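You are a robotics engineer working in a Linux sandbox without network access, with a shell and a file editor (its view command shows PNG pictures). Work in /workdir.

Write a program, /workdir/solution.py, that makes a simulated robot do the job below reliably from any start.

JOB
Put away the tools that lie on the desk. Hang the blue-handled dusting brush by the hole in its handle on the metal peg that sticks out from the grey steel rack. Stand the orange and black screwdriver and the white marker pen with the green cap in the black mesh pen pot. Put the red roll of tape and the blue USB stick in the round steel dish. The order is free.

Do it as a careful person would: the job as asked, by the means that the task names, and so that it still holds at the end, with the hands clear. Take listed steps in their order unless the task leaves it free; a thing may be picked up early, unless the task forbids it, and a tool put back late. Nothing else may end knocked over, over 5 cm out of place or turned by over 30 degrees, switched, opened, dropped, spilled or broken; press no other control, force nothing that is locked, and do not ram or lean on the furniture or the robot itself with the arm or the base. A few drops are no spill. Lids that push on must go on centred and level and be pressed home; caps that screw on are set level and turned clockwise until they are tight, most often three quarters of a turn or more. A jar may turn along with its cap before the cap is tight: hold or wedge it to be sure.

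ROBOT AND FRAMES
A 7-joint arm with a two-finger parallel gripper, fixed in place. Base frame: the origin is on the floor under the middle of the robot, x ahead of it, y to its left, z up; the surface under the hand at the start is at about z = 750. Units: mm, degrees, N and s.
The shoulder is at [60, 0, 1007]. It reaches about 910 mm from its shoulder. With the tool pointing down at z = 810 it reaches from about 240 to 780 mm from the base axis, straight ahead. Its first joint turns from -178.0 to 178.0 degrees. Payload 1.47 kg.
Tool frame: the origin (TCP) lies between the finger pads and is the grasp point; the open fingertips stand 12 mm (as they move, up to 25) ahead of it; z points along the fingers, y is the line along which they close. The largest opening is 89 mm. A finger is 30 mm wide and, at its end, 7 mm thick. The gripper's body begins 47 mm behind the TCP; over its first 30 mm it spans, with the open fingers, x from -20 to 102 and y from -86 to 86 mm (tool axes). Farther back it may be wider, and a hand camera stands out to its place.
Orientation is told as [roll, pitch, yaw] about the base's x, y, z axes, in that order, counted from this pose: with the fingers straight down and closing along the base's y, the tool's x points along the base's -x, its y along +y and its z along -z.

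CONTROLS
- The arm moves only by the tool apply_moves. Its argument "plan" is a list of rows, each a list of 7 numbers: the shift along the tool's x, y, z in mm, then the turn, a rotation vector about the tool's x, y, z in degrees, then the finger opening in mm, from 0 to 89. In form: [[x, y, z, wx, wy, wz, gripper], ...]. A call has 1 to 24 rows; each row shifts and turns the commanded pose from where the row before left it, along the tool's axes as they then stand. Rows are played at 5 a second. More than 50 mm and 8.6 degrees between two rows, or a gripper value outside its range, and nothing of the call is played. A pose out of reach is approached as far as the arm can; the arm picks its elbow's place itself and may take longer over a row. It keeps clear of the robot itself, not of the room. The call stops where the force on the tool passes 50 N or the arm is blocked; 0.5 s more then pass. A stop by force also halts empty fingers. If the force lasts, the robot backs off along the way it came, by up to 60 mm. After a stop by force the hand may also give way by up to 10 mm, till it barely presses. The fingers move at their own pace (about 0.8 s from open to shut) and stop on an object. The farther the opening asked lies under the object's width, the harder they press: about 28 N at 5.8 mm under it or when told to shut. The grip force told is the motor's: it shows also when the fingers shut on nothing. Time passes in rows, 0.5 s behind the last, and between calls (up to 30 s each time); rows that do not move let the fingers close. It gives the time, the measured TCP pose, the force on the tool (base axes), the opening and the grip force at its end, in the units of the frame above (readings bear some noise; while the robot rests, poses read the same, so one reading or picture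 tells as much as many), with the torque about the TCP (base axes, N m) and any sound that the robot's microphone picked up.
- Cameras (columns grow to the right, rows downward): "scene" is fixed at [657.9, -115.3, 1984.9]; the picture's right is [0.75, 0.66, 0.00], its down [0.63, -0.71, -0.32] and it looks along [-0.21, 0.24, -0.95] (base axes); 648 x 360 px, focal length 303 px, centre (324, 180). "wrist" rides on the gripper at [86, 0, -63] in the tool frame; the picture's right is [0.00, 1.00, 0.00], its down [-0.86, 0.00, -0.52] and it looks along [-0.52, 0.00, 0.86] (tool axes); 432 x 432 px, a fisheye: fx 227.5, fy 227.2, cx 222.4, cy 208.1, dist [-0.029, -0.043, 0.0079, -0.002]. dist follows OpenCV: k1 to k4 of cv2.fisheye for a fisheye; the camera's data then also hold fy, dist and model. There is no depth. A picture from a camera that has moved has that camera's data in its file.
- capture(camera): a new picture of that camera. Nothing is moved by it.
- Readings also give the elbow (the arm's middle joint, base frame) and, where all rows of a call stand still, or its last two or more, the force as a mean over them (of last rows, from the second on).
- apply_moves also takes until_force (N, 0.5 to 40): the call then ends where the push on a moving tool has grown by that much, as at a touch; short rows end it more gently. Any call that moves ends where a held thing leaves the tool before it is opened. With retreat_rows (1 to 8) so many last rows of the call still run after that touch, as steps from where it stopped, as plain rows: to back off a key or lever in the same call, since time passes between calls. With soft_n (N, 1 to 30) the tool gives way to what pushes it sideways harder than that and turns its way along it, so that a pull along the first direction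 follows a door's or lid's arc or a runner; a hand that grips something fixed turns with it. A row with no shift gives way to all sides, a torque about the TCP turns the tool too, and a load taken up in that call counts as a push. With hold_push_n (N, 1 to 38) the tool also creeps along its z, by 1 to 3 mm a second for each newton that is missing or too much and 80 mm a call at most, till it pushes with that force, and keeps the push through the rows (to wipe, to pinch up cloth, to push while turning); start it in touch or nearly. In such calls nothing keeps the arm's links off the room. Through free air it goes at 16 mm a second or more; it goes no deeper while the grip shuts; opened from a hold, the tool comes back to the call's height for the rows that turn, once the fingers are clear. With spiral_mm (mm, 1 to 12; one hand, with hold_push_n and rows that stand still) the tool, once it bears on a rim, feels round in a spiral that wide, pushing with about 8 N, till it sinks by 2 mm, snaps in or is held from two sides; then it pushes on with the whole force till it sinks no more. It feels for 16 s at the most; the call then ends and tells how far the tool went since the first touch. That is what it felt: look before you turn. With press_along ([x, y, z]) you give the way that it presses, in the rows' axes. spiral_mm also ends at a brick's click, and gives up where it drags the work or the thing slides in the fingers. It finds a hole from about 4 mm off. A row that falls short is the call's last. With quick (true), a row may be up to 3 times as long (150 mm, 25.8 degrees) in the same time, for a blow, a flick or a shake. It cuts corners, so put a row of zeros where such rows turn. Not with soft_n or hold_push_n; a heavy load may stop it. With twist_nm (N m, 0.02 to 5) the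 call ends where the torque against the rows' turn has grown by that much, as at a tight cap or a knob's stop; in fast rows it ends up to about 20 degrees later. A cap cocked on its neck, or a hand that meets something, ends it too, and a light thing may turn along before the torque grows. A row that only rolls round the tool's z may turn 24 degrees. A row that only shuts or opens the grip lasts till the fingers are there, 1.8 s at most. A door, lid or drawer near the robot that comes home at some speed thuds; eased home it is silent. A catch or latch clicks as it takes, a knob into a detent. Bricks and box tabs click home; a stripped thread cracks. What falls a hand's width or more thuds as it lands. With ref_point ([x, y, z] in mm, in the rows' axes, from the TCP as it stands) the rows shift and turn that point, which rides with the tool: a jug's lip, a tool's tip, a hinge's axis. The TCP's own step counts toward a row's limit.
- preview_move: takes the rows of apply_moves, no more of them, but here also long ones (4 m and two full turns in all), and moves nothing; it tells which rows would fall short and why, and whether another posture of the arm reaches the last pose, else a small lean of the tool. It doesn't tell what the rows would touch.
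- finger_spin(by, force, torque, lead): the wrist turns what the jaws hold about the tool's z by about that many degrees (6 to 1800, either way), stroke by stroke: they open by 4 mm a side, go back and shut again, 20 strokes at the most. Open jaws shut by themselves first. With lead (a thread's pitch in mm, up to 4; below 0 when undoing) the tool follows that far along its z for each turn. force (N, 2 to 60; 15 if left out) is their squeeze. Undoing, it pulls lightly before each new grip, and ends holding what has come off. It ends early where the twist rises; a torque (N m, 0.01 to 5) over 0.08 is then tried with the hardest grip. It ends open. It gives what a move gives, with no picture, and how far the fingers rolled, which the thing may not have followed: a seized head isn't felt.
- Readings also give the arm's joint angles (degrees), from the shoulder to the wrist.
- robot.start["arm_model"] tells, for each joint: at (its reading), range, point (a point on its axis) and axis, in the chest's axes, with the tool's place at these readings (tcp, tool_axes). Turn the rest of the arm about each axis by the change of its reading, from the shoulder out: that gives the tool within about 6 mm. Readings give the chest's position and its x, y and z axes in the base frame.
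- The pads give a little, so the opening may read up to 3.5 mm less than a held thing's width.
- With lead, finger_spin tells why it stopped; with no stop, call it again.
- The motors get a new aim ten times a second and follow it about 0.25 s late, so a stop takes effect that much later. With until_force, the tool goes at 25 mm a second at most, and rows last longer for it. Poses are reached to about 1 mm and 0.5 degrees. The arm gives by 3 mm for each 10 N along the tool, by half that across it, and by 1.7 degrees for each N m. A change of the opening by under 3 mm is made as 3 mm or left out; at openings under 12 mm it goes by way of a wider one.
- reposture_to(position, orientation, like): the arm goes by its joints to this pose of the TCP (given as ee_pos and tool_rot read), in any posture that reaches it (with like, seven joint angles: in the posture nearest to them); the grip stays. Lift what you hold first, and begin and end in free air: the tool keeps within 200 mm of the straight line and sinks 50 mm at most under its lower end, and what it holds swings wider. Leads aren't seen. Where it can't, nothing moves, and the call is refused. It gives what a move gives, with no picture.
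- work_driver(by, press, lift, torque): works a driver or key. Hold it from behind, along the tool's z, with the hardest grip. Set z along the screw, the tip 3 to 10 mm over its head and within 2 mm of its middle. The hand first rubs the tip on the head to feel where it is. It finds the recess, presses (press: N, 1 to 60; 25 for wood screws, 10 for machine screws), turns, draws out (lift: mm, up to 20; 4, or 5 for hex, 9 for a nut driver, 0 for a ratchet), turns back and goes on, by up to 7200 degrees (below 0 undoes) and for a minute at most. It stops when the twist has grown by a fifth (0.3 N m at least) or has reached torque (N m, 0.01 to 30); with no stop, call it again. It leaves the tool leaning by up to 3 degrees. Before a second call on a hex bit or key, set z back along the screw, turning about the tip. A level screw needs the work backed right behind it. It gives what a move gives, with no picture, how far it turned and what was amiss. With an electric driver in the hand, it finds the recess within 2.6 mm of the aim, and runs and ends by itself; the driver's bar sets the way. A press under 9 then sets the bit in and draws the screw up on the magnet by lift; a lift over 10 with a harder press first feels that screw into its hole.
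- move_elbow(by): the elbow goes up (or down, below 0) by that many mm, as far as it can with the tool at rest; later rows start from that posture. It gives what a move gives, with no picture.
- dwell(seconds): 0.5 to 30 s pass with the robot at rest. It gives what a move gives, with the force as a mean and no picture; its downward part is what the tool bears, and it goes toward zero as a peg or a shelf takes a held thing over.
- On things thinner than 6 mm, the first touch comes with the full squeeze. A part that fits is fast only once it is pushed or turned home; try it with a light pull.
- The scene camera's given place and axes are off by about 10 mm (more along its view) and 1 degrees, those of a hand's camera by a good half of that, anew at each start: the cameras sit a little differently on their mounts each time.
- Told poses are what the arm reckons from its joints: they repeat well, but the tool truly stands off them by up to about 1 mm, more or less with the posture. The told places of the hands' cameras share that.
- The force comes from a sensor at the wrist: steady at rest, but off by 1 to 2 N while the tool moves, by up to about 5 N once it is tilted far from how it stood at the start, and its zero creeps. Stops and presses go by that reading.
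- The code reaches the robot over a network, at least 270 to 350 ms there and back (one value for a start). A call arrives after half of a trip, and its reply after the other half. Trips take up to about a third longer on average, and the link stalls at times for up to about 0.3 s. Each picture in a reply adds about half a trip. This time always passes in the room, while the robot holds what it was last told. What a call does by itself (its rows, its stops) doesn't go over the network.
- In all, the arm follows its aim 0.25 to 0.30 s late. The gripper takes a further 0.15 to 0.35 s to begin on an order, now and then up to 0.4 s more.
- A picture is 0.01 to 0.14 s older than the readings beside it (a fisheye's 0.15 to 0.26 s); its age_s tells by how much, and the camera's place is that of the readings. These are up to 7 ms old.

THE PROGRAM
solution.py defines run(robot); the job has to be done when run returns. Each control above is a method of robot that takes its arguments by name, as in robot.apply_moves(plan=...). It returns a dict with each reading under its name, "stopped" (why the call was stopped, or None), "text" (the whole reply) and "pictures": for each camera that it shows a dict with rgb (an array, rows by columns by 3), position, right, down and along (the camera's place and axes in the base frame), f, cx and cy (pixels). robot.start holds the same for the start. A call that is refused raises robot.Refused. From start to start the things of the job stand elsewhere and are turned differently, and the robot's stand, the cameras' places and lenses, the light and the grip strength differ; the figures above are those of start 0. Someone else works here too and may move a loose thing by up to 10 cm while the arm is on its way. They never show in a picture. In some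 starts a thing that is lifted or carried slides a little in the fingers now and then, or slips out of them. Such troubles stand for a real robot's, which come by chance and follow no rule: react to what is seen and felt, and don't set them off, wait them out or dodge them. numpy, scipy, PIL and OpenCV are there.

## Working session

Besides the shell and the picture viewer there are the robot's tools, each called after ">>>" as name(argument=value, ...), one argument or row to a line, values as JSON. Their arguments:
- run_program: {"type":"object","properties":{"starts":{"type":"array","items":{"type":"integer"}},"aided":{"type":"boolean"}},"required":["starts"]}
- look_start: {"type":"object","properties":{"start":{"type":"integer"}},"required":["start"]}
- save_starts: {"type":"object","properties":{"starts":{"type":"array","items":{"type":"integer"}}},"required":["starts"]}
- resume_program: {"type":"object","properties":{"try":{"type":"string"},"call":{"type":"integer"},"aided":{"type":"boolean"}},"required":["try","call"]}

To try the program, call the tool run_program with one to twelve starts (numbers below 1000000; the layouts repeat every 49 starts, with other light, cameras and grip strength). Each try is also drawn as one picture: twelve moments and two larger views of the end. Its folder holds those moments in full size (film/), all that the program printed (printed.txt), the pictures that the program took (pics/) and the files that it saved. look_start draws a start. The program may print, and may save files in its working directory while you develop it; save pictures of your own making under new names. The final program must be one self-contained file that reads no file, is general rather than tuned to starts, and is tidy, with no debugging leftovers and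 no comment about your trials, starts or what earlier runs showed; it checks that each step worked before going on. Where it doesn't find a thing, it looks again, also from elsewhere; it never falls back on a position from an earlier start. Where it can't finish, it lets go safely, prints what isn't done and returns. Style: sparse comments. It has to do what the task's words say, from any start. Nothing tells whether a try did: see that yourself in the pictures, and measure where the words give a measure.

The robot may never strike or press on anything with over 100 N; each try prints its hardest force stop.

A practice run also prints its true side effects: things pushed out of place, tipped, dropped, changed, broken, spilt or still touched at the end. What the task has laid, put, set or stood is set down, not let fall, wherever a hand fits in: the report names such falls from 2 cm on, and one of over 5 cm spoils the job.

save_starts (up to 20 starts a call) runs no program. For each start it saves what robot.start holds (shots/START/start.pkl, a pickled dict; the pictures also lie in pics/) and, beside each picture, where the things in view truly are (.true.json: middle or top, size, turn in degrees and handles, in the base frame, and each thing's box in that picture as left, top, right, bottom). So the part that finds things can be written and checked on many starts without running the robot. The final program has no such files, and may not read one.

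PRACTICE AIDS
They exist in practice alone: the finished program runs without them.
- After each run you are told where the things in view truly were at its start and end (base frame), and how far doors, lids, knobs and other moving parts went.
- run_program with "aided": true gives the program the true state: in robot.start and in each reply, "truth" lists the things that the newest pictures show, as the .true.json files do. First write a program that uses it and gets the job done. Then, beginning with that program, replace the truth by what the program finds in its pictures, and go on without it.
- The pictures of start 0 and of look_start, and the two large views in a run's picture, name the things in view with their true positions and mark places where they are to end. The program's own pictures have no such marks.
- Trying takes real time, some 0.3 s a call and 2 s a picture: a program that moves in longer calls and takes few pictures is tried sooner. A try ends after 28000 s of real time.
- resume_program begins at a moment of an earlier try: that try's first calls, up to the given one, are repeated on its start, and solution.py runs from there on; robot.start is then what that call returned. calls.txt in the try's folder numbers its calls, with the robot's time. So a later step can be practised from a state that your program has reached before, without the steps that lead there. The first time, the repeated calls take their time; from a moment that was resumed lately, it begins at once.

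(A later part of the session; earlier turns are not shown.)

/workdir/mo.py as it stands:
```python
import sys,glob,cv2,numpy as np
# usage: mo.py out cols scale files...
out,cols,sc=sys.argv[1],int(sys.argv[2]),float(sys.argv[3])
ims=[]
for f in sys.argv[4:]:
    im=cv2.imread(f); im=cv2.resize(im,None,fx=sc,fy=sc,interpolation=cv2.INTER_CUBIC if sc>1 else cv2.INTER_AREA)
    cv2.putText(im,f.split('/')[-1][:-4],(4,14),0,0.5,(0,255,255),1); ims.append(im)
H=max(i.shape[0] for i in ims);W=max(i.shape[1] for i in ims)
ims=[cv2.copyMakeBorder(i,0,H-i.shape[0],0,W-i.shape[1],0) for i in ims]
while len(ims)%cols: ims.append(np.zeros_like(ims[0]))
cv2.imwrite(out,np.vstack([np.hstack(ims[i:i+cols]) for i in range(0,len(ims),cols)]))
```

View /workdir/v/a.png

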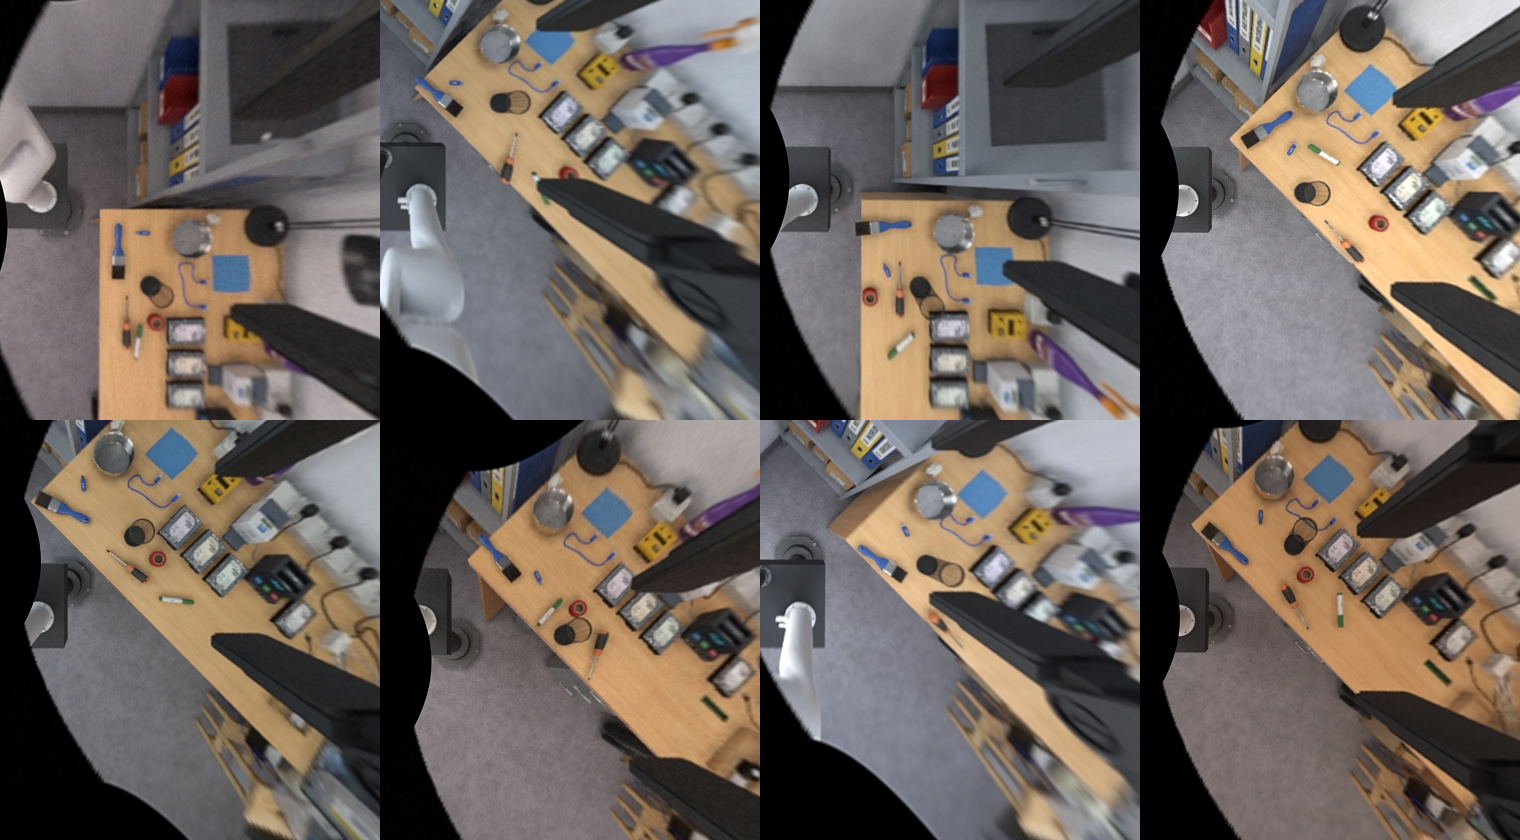

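```bash
mkdir -p /workdir/p && cd /workdir && cat > p/10_base.py <<'E'
"""Puts away the tools on the desk: brush on the peg, pens in the pot, tape and USB stick in the dish."""
import itertools

import cv2
import numpy as np
from scipy import ndimage
from scipy.optimize import least_squares
from scipy.spatial.transform import Rotation

DESK = 750.0
UP = np.array([0.0, 0.0, 1.0])
SHOULDER = np.array([60.0, 0.0, 1007.0])
CAMERA_AT = np.array([86.2, 0.0, -63.2])
CAMERA_AXES = Rotation.from_euler("xyz", [-31.05, 0, 90], degrees=True).as_matrix()
OPEN = 89.0


class Failed(Exception):
    """A step did not work."""


# ---------------------------------------------------------------- geometry

def unit(v):
    v = np.asarray(v, float)
    return v / np.linalg.norm(v)


def turn(vector):
    return Rotation.from_rotvec(vector, degrees=True).as_matrix()


def turn_vector(matrix):
    return Rotation.from_matrix(matrix).as_rotvec(degrees=True)


def level(angle):
    a = np.radians(angle)
    return np.stack([np.cos(a), np.sin(a), np.zeros_like(a)], -1)


def bearing(v):
    return np.degrees(np.arctan2(v[1], v[0]))


def wrap(angle):
    return (angle + 180) % 360 - 180


def at_height(p, z):
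    return np.array([p[0], p[1], z], float)


def grid(*axes):
    return np.stack(np.meshgrid(*axes, indexing="ij"), -1).reshape(-1, len(axes)).astype(float)


def attitude(heading, pitch=0.0, roll=0.0):
    """Tool axes with the camera's side towards heading; pitch swings the fingers that way too."""
    x = level(heading)
    down = np.c_[x, np.cross(-UP, x), -UP]
    return turn(x * roll) @ down @ turn([0, pitch, 0])


def split(R):
    """The tool's lean off the vertical, as a turn vector, and its heading."""
    axis = np.cross(-UP, R[:, 2])
    lean = axis / (np.linalg.norm(axis) + 1e-12) * np.degrees(np.arccos(np.clip(-R[2, 2], -1, 1)))
    return lean, bearing(turn(-lean) @ R[:, 0])


def stretch(p, R):
    """How far from the shoulder the wrist has to be; the arm gives about 645 mm."""
    w = (p - 247 * R[:, 2] - SHOULDER) @ R
    return np.hypot(np.hypot(w[0], w[1]) - 76, w[2])


def fingertip(width):
    """How far the fingertips stand ahead of the TCP."""
    return 55 * np.sqrt(1 - (max(width / 2 - 9, 0) / 55) ** 2) - 29.9

E
cat > p/20_view.py <<'E'

# ---------------------------------------------------------------- pictures

class View:
    """A picture of the hand camera; mount is the camera's true offset in its own axes (mm, degrees)."""

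    def __init__(self, picture, width, mount):
        self.rgb = picture["rgb"].astype(np.float32)
        self.width = width
        self.focal = np.array([picture["f"], picture["fy"]])
        self.centre = np.array([picture["cx"], picture["cy"]])
        self.dist = picture["dist"]
        told = Rotation.from_matrix(np.c_[picture["right"], picture["down"], picture["along"]]).as_matrix()
        self.axes = told @ CAMERA_AXES.T
        self.tcp = np.array(picture["position"]) - self.axes @ CAMERA_AT
        self.set_mount(mount)

    def set_mount(self, mount):
        self.p = self.tcp + self.axes @ (CAMERA_AT + CAMERA_AXES @ mount[:3])
        self.R = self.axes @ CAMERA_AXES @ turn(mount[3:])

    def to_base(self, points):
        return self.tcp + np.asarray(points, float) @ self.axes.T

    def bend(self, angle):
        a, k = angle * angle, self.dist
        return 1 + a * (k[0] + a * (k[1] + a * (k[2] + a * k[3])))

    def project(self, points):
        q = (np.asarray(points) - self.p) @ self.R
        r = np.hypot(q[..., 0], q[..., 1]) + 1e-9
        angle = np.minimum(np.arctan2(r, q[..., 2]), 1.4)
        return q[..., :2] * (angle * self.bend(angle) / r)[..., None] * self.focal + self.centre

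    def ray(self, pixels):
        m = (np.asarray(pixels, float) - self.centre) / self.focal
        angle = seen = np.linalg.norm(m, axis=-1, keepdims=True) + 1e-9
        for _ in range(10):
            angle = np.minimum(seen / self.bend(angle), 1.4)
        return np.concatenate([m * np.sin(angle) / seen, np.cos(angle)], -1) @ self.R.T

    def hit(self, pixels, z):
        d = self.ray(pixels)
        return self.p + d * (z - self.p[2]) / np.minimum(d[..., 2:], -1e-3)

    def sample(self, image, points):
        px = self.project(points)
        return ndimage.map_coordinates(image, [px[..., 1], px[..., 0]], order=1)

E
cat > p/30_arm.py <<'E'

# ---------------------------------------------------------------- arm

class Arm:
    def __init__(self, robot):
        self.robot = robot
        self.state = robot.start
        self.opening = OPEN
        self.mount = np.zeros(6)

    @property
    def pose(self):
        R = Rotation.from_euler("xyz", self.state["tool_rot"], degrees=True).as_matrix()
        return np.array(self.state["ee_pos"], float), R * [-1, 1, -1]

    @property
    def width(self):
        return self.state["grip_width"]

    @property
    def force(self):
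        return np.array(self.state.get("mean force", self.state["contact_force"]), float)

    def route(self, goals, step, angle):
        """Poses through the goals; the hand turns the way that keeps the last joint off its limits."""
        p, R = self.pose
        lean, heading = split(R)
        roll = -self.state["joint angles"][6]
        twist = roll + wrap(heading - bearing(p - SHOULDER) - roll)
        poses = [(p, R)]
        for p1, R1 in goals:
            lean1, heading1 = split(R1)
            twist1 = wrap(heading1 - bearing(p1 - SHOULDER))
            if abs(twist1 - twist) > 300 and abs(twist1) > 150:
                twist1 = twist + wrap(twist1 - twist)
            swing = twist1 - twist + wrap(bearing(p1 - SHOULDER) - bearing(p - SHOULDER))
            count = 1 + int(max(np.linalg.norm(p1 - p) / step, np.hypot(swing, np.linalg.norm(lean1 - lean)) / angle))
            for t in np.arange(1, count + 1) / count:
                poses.append((p + t * (p1 - p), turn(lean + t * (lean1 - lean)) @ attitude(heading + t * swing)))
            p, lean, heading, twist = p1, lean1, heading1, twist1
        return poses

    def rows(self, poses):
        return [[*((p1 - p) @ R).tolist(), *turn_vector(R.T @ R1).tolist(), self.opening]
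                for (p, R), (p1, R1) in zip(poses, poses[1:])]

    def reaches(self, *goals):
        rows = self.rows(self.route(goals, 400, 45))
        return "every row is in reach" in self.robot.preview_move(plan=rows[:24])["text"]

    def play(self, rows, **options):
        for i in range(0, len(rows), 24):
            self.state = self.robot.apply_moves(plan=rows[i:i + 24], **options)
            if self.state["stopped"]:
                return False
        return True

    def still(self, count):
        return [[0, 0, 0, 0, 0, 0, self.opening]] * count

    def move(self, *goals, step=40):
        self.play(self.rows(self.route(goals, step, 7)) + self.still(2))
        p, R = self.pose
        if np.linalg.norm(p - goals[-1][0]) > 6 or np.linalg.norm(turn_vector(R.T @ goals[-1][1])) > 3:
            raise Failed(f"the arm fell short ({self.state['stopped']})")

    def grip(self, opening):
        self.opening = float(opening)
        self.play(self.still(1))

    def look(self):
        self.state = self.robot.dwell(seconds=0.5)
        return View(self.robot.capture(camera="wrist")["pictures"]["wrist"], self.width, self.mount)

E
cat > p/dev.py <<'E'


# ---- development wrapper
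import pickle, time, traceback
np.set_printoptions(precision=1, suppress=True, linewidth=200)
class Tap:
    def __init__(s, robot):
        s.r = robot; s.start = robot.start; s.Refused = robot.Refused; s.log = []; s.last = robot.start; s.n = 0
        if 'pictures' in s.start and 'grip_width' in s.start: s.keep(s.start)
    def keep(s, out):
        if 'wrist' in out['pictures']:
            s.log.append(dict(pic=out['pictures']['wrist'], truth=out.get('truth'), n=s.n, state={k: v for k, v in s.last.items() if k not in ('pictures', 'truth', 'text')}))
    def __getattr__(s, name):
        def call(**kw):
            out = getattr(s.r, name)(**kw); s.n += 1
            if 'ee_pos' in out: s.last = out
            if name == 'capture': s.keep(out)
            if out.get('stopped') and 'until_force' not in kw: print('   [%d] stopped:' % s.n, out['stopped'])
            return out
        return call
_run = run
def run(robot):
    global TAP
    TAP = Tap(robot); t = time.process_time()
    try: _run(TAP)
    except Exception: print(traceback.format_exc())
    pickle.dump(TAP.log, open('log.pkl', 'wb')); print('cpu %.0f' % (time.process_time() - t))
E
cat > p/x_survey.py <<'E'
def wood_of(view):
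    hsv = cv2.cvtColor(view.rgb / 255, cv2.COLOR_RGB2HSV)
    m = (hsv[..., 0] > 18) & (hsv[..., 0] < 48) & (hsv[..., 1] > .25) & (hsv[..., 1] < .7) & (hsv[..., 2] > .35)
    n = np.log((cv2.GaussianBlur(view.rgb, (0, 0), 0.7) + 4) / (np.median(view.rgb[m], 0) + 4))
    return ((abs(n[..., 0] - n[..., 1]) < .09) & (abs(n[..., 2] - n[..., 1]) < .14) & (abs(n[..., 1]) < .3)).astype(np.float32)

def desk_frame(views):
    P = grid(np.arange(-300, 1100, 4), np.arange(-900, 1000, 4), [DESK]); P = P[np.hypot(P[:, 0], P[:, 1]) < 1000]
    P = P[sum(v.sample(wood_of(v), P) for v in views) > 0.5]
    def edge(d):
        h, e = np.histogram(d, np.arange(-1000, 1000, 2)); s = np.convolve(h, [1] * 10 + [-1] * 10, 'same'); return s.max(), e[s.argmax()]
    a = max(np.arange(-90, 120, 0.5), key=lambda a: edge(P @ level(a))[0] * (edge(P @ level(a))[1] > 100))
    v, u = level(a), level(a - 90); front = edge(P @ v)[1]
    left = edge(P[P @ v < front + 400] @ u)[1]
    return front * v + left * u + DESK * UP, u, v

def overhead(point, height):
    out = point - SHOULDER
    R = attitude(bearing(out), np.clip((np.hypot(*out[:2]) - 200) / 12, 10, 31))
    return at_height(point, DESK + height) - R @ CAMERA_AT, R

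def aimed(eye, target):
    d = unit(target - eye); R = attitude(bearing(d), np.degrees(np.arccos(-d[2])) + 31)
    return eye - R @ CAMERA_AT, R

def run(robot):
    arm = Arm(robot)
    o, u, v = desk_frame([View(robot.start['pictures']['wrist'], 89, arm.mount)])
    print(o, bearing(u))
    p, R = arm.pose
    first = at_height(o + 250 * u + 100 * v, p[2])
    arm.move((first, R))
    for a in (120, 370, 620):
        g = overhead(o + a * u + 120 * v, 350)
        print(round(stretch(*g)), arm.reaches(g), end=' '); arm.move(g); arm.look(); print(np.round(arm.state['joint angles']))
    g = overhead(o + 250 * u + 120 * v, 300); arm.move(g)
    for w in (50, 0, 89):
        arm.grip(w); arm.look()
    for a, b, z in ((120, 30, 1300), (0, 0, 1330), (-120, 0, 1300)):
        R = attitude(bearing(v) + 15, 55); g = (at_height(o + a * u + b * v, z) - R @ CAMERA_AT, R)
        print(round(stretch(*g)), arm.reaches(g), end=' '); arm.move(g); arm.look(); print(np.round(arm.state['joint angles']))
E
cat p/10_base.py p/20_view.py p/30_arm.py p/x_survey.py > /tmp/m.py; cat > t11.py <<'E'
import pickle
exec(open('/tmp/m.py').read())
np.set_printoptions(precision=0,suppress=True)
import json
for s in range(40):
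    st=pickle.load(open(f'shots/{s}/start.pkl','rb')); o,u,v=desk_frame([View(st['pictures']['wrist'],89,np.zeros(6))])
    T={t['name']:t for c in('scene','wrist') for t in json.load(open(f'shots/{s}/pics/000_{c}.true.json'))['things']}
    f=lambda n:(np.array(T[n].get('centre',T[n].get('top')))-o)@np.c_[u,v] if n in T else None
    print(s,o[:2],bearing(u).round(1),*[f(n) for n in('rack peg','steel parts dish','pen pot','dusting brush','cross screwdriver','marker pen','insulating tape','usb stick')])
E
python3 t11.py
```

```text
0 [218. 212.] -45.0 [-85. 246.] [111. 336.] [326. 170.] [166.  67.] [436.  30.] [667.  71.] [456. 134.] [236. 181.]
1 [208. 208.] -45.0 [-81. 256.] [115. 346.] [354. 234.] [199.  62.] [438.  83.] [632.  85.] [622. 183.] [175. 214.]
2 [298. -38.] -90.0 [-68. 252.] [127. 342.] [318. 202.] [182.  72.] [460. 106.] [543. 155.] [462. 222.] [106. 169.]
3 [283. 217.] -45.5 [-80. 246.] [115. 337.] [351. 245.] [154.  67.] [463.  45.] [473. 165.] [615. 100.] [175. 208.]
4 [342.  -2.] -90.0 [-82. 258.] [113. 348.] [246. 245.] [184.  92.] [420. 108.] [645. 202.] [574.  97.] [124. 176.]
5 [231. 242.] -45.0 [-72. 266.] [123. 356.] [334. 194.] [132. 114.] [523.  86.] [648. 156.] [458. 236.] [226. 215.]
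6 [230. 248.] -45.5 [-69. 262.] [125. 353.] [292. 177.] [116.  96.] [458.  95.] [648. 193.] [515. 229.] [215. 171.]
7 [273. 284.] -44.5 [-70. 257.] [125. 345.] [297. 169.] [134.  59.] [648. 110.] [456.  53.] [494. 199.] [200. 217.]
8 [282. 270.] -44.5 [-86. 261.] [109. 349.] [415. 205.] [87. 93.] [525.  76.] [313.  23.] [547. 160.] [141. 166.]
9 [209. 283.] -45.0 [-78. 252.] [117. 342.] [343. 240.] [ 87. 113.] [324.  55.] [676. 168.] [554. 208.] [245. 211.]
10 [ 39. 454.] -45.5 [-89. 251.] [105. 342.] [281. 202.] [84. 43.] [460.  76.] [635.  75.] [675. 194.] [ 99. 131.]
11 [202. 284.] -45.0 [-72. 256.] [123. 346.] [290. 186.] [178.  76.] [513.  63.] [376. 196.] [553. 181.] [177. 174.]
12 [292.  -7.] -89.5 [-85. 259.] [111. 347.] [292. 193.] [134.  73.] [408.  52.] [644. 147.] [498. 183.] [143. 149.]
13 [215. 283.] -45.0 [-82. 248.] [113. 338.] [361. 140.] [129.  92.] [542.  52.] [633. 177.] [486. 136.] [264. 193.]
14 [327. 242.] -45.0 [-90. 248.] [105. 338.] [228. 169.] [160.  68.] [419.  28.] [547. 157.] [338. 149.] [119. 115.]
15 [308.   1.] -90.5 [-81. 241.] [113. 333.] [339. 226.] [102.  76.] [341. 144.] [567. 152.] [376.  28.] [274.  92.]
16 [242. 222.] -45.0 [-94. 272.] [101. 362.] [340. 241.] [180. 153.] [542.  76.] [510. 243.] [384.  67.] [207. 243.]
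17 [215. 271.] -44.5 [-89. 257.] [107. 346.] [297. 214.] [ 63. 115.] [397.  63.] [595.  43.] [633. 180.] [181. 185.]
18 [213. 215.] -45.5 [-81. 247.] [114. 339.] [332. 239.] [121. 102.] [431.  62.] [467. 210.] [603. 157.] [167. 221.]
19 [255. 248.] -45.5 [-87. 244.] [107. 335.] [354.  57.] [ 73. 126.] [588.  30.] [298. 212.] [636. 176.] [197. 141.]
20 [234. 258.] -45.5 [-65. 252.] [129. 343.] [339. 172.] [193.  44.] [593.  83.] [478. 218.] [491.  68.] [221. 145.]
21 [215. 281.] -45.5 [-85. 248.] [109. 341.] [279. 201.] [185.  44.] [559.  41.] [377.  46.] [414. 215.] [116. 163.]
22 [274. 286.] -45.0 [-72. 254.] [123. 344.] [302. 249.] [198.  53.] [555. 121.] [628. 103.] [427. 178.] [130. 222.]
23 [ 23. 479.] -45.5 [-60. 244.] [135. 336.] [405. 192.] [135.  66.] [466.  90.] [704. 135.] [531. 195.] [118. 192.]
24 [262. 278.] -44.5 [-66. 269.] [130. 357.] [297. 253.] [148. 136.] [375. 197.] [599. 111.] [516.  74.] [108. 228.]
25 [-31. 466.] -45.5 [-81. 242.] [113. 334.] [315. 236.] [132.  48.] [526.  40.] [516. 141.] [668. 188.] [173. 199.]
26 [270. 279.] -45.5 [-76. 261.] [118. 353.] [345. 208.] [100. 113.] [434.  93.] [610.  83.] [606. 217.] [165. 225.]
27 [244. 237.] -45.5 [-87. 260.] [107. 351.] [477.  75.] [ 78. 100.] [622. 107.] [373.  95.] [438. 184.] [243. 158.]
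28 [280. 280.] -45.0 [-80. 254.] [115. 344.] [292. 243.] [111.  86.] [508.  53.] [616. 165.] [348.  96.] [208. 133.]
29 [277. 278.] -45.5 [-82. 257.] [112. 349.] [336. 183.] [135. 113.] [430.  71.] [469. 194.] [601. 130.] [154. 229.]
30 [287. 267.] -45.0 [-94. 258.] [101. 348.] [315. 162.] [224. 187.] [453.  33.] [474. 181.] [579. 226.] [ 87. 238.]
31 [205. 211.] -45.0 [-77. 256.] [119. 346.] [251. 200.] [185.  93.] [413.  92.] [600. 188.] [652.  82.] [101. 197.]
32 [219. 287.] -45.0 [-82. 242.] [113. 332.] [297. 181.] [ 84. 122.] [400.  69.] [625.  75.] [522. 200.] [189. 198.]
33 [170. 321.] -45.5 [-76. 253.] [119. 344.] [291. 218.] [200.  44.] [487.  87.] [532. 145.] [675. 189.] [152. 147.]
34 [238. 330.] -46.0 [-70. 247.] [123. 341.] [310. 166.] [174.  40.] [561.  40.] [557. 163.] [680. 157.] [145. 200.]
35 [246. 246.] -45.0 [-80. 252.] [115. 342.] [308. 235.] [204.  53.] [507.  80.] [595. 152.] [485. 222.] [115. 204.]
36 [104. 382.] -45.5 [-85. 255.] [109. 347.] [345. 245.] [158.  46.] [529.  73.] [657. 192.] [463. 189.] [172. 224.]
37 [277. 221.] -45.0 [-70. 248.] [125. 337.] [350. 193.] [107.  96.] [372.  77.] [608. 134.] [451. 190.] [142. 204.]
38 [241. 245.] -44.5 [-75. 257.] [121. 345.] [354. 153.] [118.  92.] [465.  81.] [553. 184.] [637. 118.] [248. 168.]
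39 [245. 256.] -45.0 [-72. 246.] [123. 336.] [239. 171.] [158.  45.] [453.  50.] [643. 100.] [345. 193.] [130. 153.]
```

```bash
cd /workdir && cat p/10_base.py p/20_view.py p/30_arm.py p/x_survey.py p/dev.py > solution.py
```

```text
(no output)
```

>>> run_program(
  starts=[0,2,10,15,19,27],
  aided=true,
)

```text
start 0: the program ran to its end; ended at 47 s after 35 calls; force stops 0; side effects: none; picture: runs/019_start0/film.png
truly, at the start (base frame, mm): dusting brush middle [382.0, 142.0, 758.0], turned -45.0 degrees; rack peg top [332.0, 446.0, 1124.0], turned -45.0 degrees; cross screwdriver middle [547.0, -75.0, 765.0], turned -57.0 degrees; pen pot middle [568.0, 102.0, 799.0], turned -159.0 degrees; marker pen middle [740.0, -209.0, 759.0], turned 69.0 degrees; insulating tape middle [635.0, -15.0, 759.0], turned 80.0 degrees; steel parts dish middle [534.0, 371.0, 771.0], turned -45.0 degrees; usb stick middle [513.0, 173.0, 754.0], turned 22.0 degrees
truly, at the end (base frame, mm): dusting brush middle [382.0, 142.0, 758.0], turned -45.0 degrees; rack peg top [332.0, 446.0, 1124.0], turned -45.0 degrees; cross screwdriver middle [547.0, -75.0, 765.0], turned -57.0 degrees; pen pot middle [568.0, 102.0, 799.0], turned -159.0 degrees; marker pen middle [740.0, -209.0, 759.0], turned 69.0 degrees; insulating tape middle [635.0, -15.0, 759.0], turned 80.0 degrees; steel parts dish middle [534.0, 371.0, 771.0], turned -45.0 degrees; usb stick middle [513.0, 173.0, 754.0], turned 22.0 degrees; flat screwdriver middle [311.0, 637.0, 1295.0], turned -45.0 degrees
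[217.8 212.1 750. ] -45.0
291 True [ 29. -44.   3. 150.   3.  58.  -2.]
338 True [ 12. -21.  -7. 141.  -4.  35.   3.]
491 True [  2.  15. -15. 105.   8.  29.  -6.]
298 True [ 44. -70. -20. 149.   9.  52. -35.]
297 True [ 43. -78.   0. 148.  17.  57. -19.]
280 True [ 45. -78.  21. 152.  26.  50.  -6.]
cpu 1

start 2: the program ran to its end; ended at 3 s after 1 calls; force stops 0; side effects: none; picture: runs/019_start2/film.png
truly, at the start (base frame, mm): dusting brush middle [370.0, -220.0, 758.0], turned -90.0 degrees; rack peg top [550.0, 30.0, 1124.0], turned -90.0 degrees; cross screwdriver middle [404.0, -498.0, 765.0], turned 89.0 degrees; pen pot middle [500.0, -356.0, 799.0], turned -65.0 degrees; marker pen middle [453.0, -581.0, 759.0], turned 83.0 degrees; insulating tape middle [520.0, -500.0, 759.0], turned -90.0 degrees; steel parts dish middle [640.0, -165.0, 771.0], turned -90.0 degrees; usb stick middle [467.0, -144.0, 754.0], turned 178.0 degrees
truly, at the end (base frame, mm): dusting brush middle [370.0, -220.0, 758.0], turned -90.0 degrees; rack peg top [550.0, 30.0, 1124.0], turned -90.0 degrees; cross screwdriver middle [404.0, -498.0, 765.0], turned 89.0 degrees; pen pot middle [500.0, -356.0, 799.0], turned -65.0 degrees; marker pen middle [453.0, -581.0, 759.0], turned 83.0 degrees; insulating tape middle [520.0, -500.0, 759.0], turned -90.0 degrees; steel parts dish middle [640.0, -165.0, 771.0], turned -90.0 degrees; usb stick middle [467.0, -144.0, 754.0], turned 178.0 degrees
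[298. -38. 750.] -90.0
Traceback (most recent call last):
  File "solution.py", line 270, in run
    try: _run(TAP)
         ~~~~^^^^^
  File "solution.py", line 236, in run
    arm.move((first, R))
    ~~~~~~~~^^^^^^^^^^^^
  File "solution.py", line 195, in move
    raise Failed(f"the arm fell short ({self.state['stopped']})")
<run_path>.Failed: the arm fell short (None)

cpu 0

start 10: the program ran to its end; ended at 48 s after 35 calls; force stops 0; side effects: none; picture: runs/019_start10/film.png
truly, at the start (base frame, mm): dusting brush middle [129.0, 424.0, 758.0], turned -39.0 degrees; rack peg top [156.0, 693.0, 1124.0], turned -45.0 degrees; cross screwdriver middle [416.0, 179.0, 765.0], turned 73.0 degrees; pen pot middle [380.0, 395.0, 799.0], turned 88.0 degrees; marker pen middle [538.0, 53.0, 759.0], turned -66.0 degrees; insulating tape middle [651.0, 108.0, 759.0], turned 123.0 degrees; steel parts dish middle [357.0, 619.0, 771.0], turned -45.0 degrees; usb stick middle [202.0, 475.0, 754.0], turned -2.0 degrees
truly, at the end (base frame, mm): dusting brush middle [129.0, 424.0, 758.0], turned -39.0 degrees; rack peg top [156.0, 693.0, 1124.0], turned -45.0 degrees; cross screwdriver middle [416.0, 179.0, 765.0], turned 73.0 degrees; pen pot middle [380.0, 395.0, 799.0], turned 88.0 degrees; marker pen middle [538.0, 53.0, 759.0], turned -66.0 degrees; insulating tape middle [651.0, 108.0, 759.0], turned 123.0 degrees; steel parts dish middle [357.0, 619.0, 771.0], turned -45.0 degrees; usb stick middle [202.0, 475.0, 754.0], turned -2.0 degrees; flat screwdriver middle [134.0, 884.0, 1295.0], turned -45.0 degrees
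[ 39.3 453.6 750. ] -45.5
323 True [ 62. -27.   9. 144.   7.  40.  -5.]
302 True [ 43. -37.  -2. 148.  -2.  51.   2.]
340 True [ 25. -21. -13. 140.  -9.  34.   7.]
318 True [ 56. -52.  20. 145.   3.  33.  16.]
396 True [ 48. -46.  39. 128.   2.  39.  31.]
458 True [ 99. -10.  14. 110. -52.  54.  76.]
cpu 1

start 15: the program ran to its end; ended at 60 s after 38 calls; force stops 0; side effects: none; picture: runs/019_start15/film.png
truly, at the start (base frame, mm): dusting brush middle [383.0, -101.0, 758.0], turned -175.0 degrees; rack peg top [550.0, 80.0, 1124.0], turned -90.0 degrees; cross screwdriver middle [449.0, -341.0, 765.0], turned 89.0 degrees; pen pot middle [531.0, -340.0, 799.0], turned -15.0 degrees; marker pen middle [455.0, -567.0, 759.0], turned -138.0 degrees; insulating tape middle [333.0, -375.0, 759.0], turned -3.0 degrees; steel parts dish middle [640.0, -115.0, 771.0], turned -90.0 degrees; usb stick middle [398.0, -273.0, 754.0], turned 115.0 degrees
truly, at the end (base frame, mm): dusting brush middle [383.0, -101.0, 758.0], turned -175.0 degrees; rack peg top [550.0, 80.0, 1124.0], turned -90.0 degrees; cross screwdriver middle [449.0, -341.0, 765.0], turned 89.0 degrees; pen pot middle [531.0, -340.0, 799.0], turned -15.0 degrees; marker pen middle [455.0, -567.0, 759.0], turned -138.0 degrees; insulating tape middle [333.0, -375.0, 759.0], turned -3.0 degrees; steel parts dish middle [640.0, -115.0, 771.0], turned -90.0 degrees; usb stick middle [398.0, -273.0, 754.0], turned 115.0 degrees; flat screwdriver middle [670.0, 230.0, 1295.0], turned -90.0 degrees
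truly, parts that move: label print button slides from 0 (shut) to 2 (open) mm: -0 at the start, -0 to -0 on the way, -0 at the end
[308.    1.3 750. ] -90.5
290 True [ 33. -59. -36. 148. -39.  72.  34.]
346 True [ 28. -45. -62. 135. -58.  54.  41.]
512 True [  64.  -45. -104.   94.  -62.   51.   35.]
311 True [ 34. -91. -32. 144. -37.  66.  -2.]
300 True [ 35. -86. -14. 147. -27.  64.  12.]
271 True [ 36. -78.   1. 153. -21.  54.  27.]
cpu 0

start 19: the program ran to its end; ended at 50 s after 35 calls; force stops 0; side effects: none; picture: runs/019_start19/film.png
truly, at the start (base frame, mm): dusting brush middle [396.0, 284.0, 758.0], turned -147.0 degrees; rack peg top [368.0, 481.0, 1124.0], turned -45.0 degrees; cross screwdriver middle [689.0, -150.0, 765.0], turned 132.0 degrees; pen pot middle [544.0, 35.0, 799.0], turned -122.0 degrees; marker pen middle [615.0, 184.0, 759.0], turned 149.0 degrees; insulating tape middle [827.0, -82.0, 759.0], turned 52.0 degrees; steel parts dish middle [569.0, 407.0, 771.0], turned -45.0 degrees; usb stick middle [494.0, 207.0, 754.0], turned 57.0 degrees
truly, at the end (base frame, mm): dusting brush middle [396.0, 284.0, 758.0], turned -147.0 degrees; rack peg top [368.0, 481.0, 1124.0], turned -45.0 degrees; cross screwdriver middle [689.0, -150.0, 765.0], turned 132.0 degrees; pen pot middle [544.0, 35.0, 799.0], turned -122.0 degrees; marker pen middle [615.0, 184.0, 759.0], turned 149.0 degrees; insulating tape middle [827.0, -82.0, 759.0], turned 52.0 degrees; steel parts dish middle [569.0, 407.0, 771.0], turned -45.0 degrees; usb stick middle [494.0, 207.0, 754.0], turned 57.0 degrees; flat screwdriver middle [346.0, 672.0, 1295.0], turned -45.0 degrees
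[255.3 248.1 750. ] -45.5
308 True [ 58. -37. -21. 147. -18.  49.  14.]
360 True [ 47. -17. -38. 136. -20.  30.  15.]
518 True [ 29.  27. -45.  96.  32.  36. -20.]
311 True [ 67. -69. -31. 146. -18.  44. -13.]
306 True [ 68. -69. -11. 147. -12.  46.   3.]
291 True [ 67. -61.   7. 150.  -8.  37.  18.]
cpu 0

start 27: the program ran to its end; ended at 52 s after 36 calls; force stops 0; side effects: none; picture: runs/019_start27/film.png
truly, at the start (base frame, mm): dusting brush middle [370.0, 251.0, 758.0], turned -49.0 degrees; rack peg top [368.0, 481.0, 1124.0], turned -45.0 degrees; cross screwdriver middle [756.0, -132.0, 765.0], turned -105.0 degrees; pen pot middle [632.0, -51.0, 799.0], turned 142.0 degrees; marker pen middle [573.0, 37.0, 759.0], turned 48.0 degrees; insulating tape middle [682.0, 53.0, 759.0], turned -144.0 degrees; steel parts dish middle [569.0, 407.0, 771.0], turned -45.0 degrees; usb stick middle [527.0, 174.0, 754.0], turned -65.0 degrees
truly, at the end (base frame, mm): dusting brush middle [370.0, 251.0, 758.0], turned -49.0 degrees; rack peg top [368.0, 481.0, 1124.0], turned -45.0 degrees; cross screwdriver middle [756.0, -132.0, 765.0], turned -105.0 degrees; pen pot middle [632.0, -51.0, 799.0], turned 142.0 degrees; marker pen middle [573.0, 37.0, 759.0], turned 48.0 degrees; insulating tape middle [682.0, 53.0, 759.0], turned -144.0 degrees; steel parts dish middle [569.0, 407.0, 771.0], turned -45.0 degrees; usb stick middle [527.0, 174.0, 754.0], turned -65.0 degrees; flat screwdriver middle [346.0, 672.0, 1295.0], turned -45.0 degrees
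[243.9 236.9 750. ] -45.5
302 True [  3. -42.  26. 147.  24.  54. -19.]
353 True [-18. -17.  23. 137.  13.  31. -10.]
509 True [-24.  19.  16. 100.  -9.  31.   6.]
306 True [ 15. -57.  -3. 144.  42.  57. -58.]
302 True [ 16. -73.  10. 145.  44.  62. -41.]
287 True [ 18. -81.  28. 147.  53.  60. -27.]
cpu 1
```

```bash
cd /workdir && python3 mo.py v/a.png 4 1 $(ls runs/019_start0/pics/*wrist.png | tail -9) $(ls runs/019_start10/pics/*wrist.png | tail -3)
```

```text
(no output)
```

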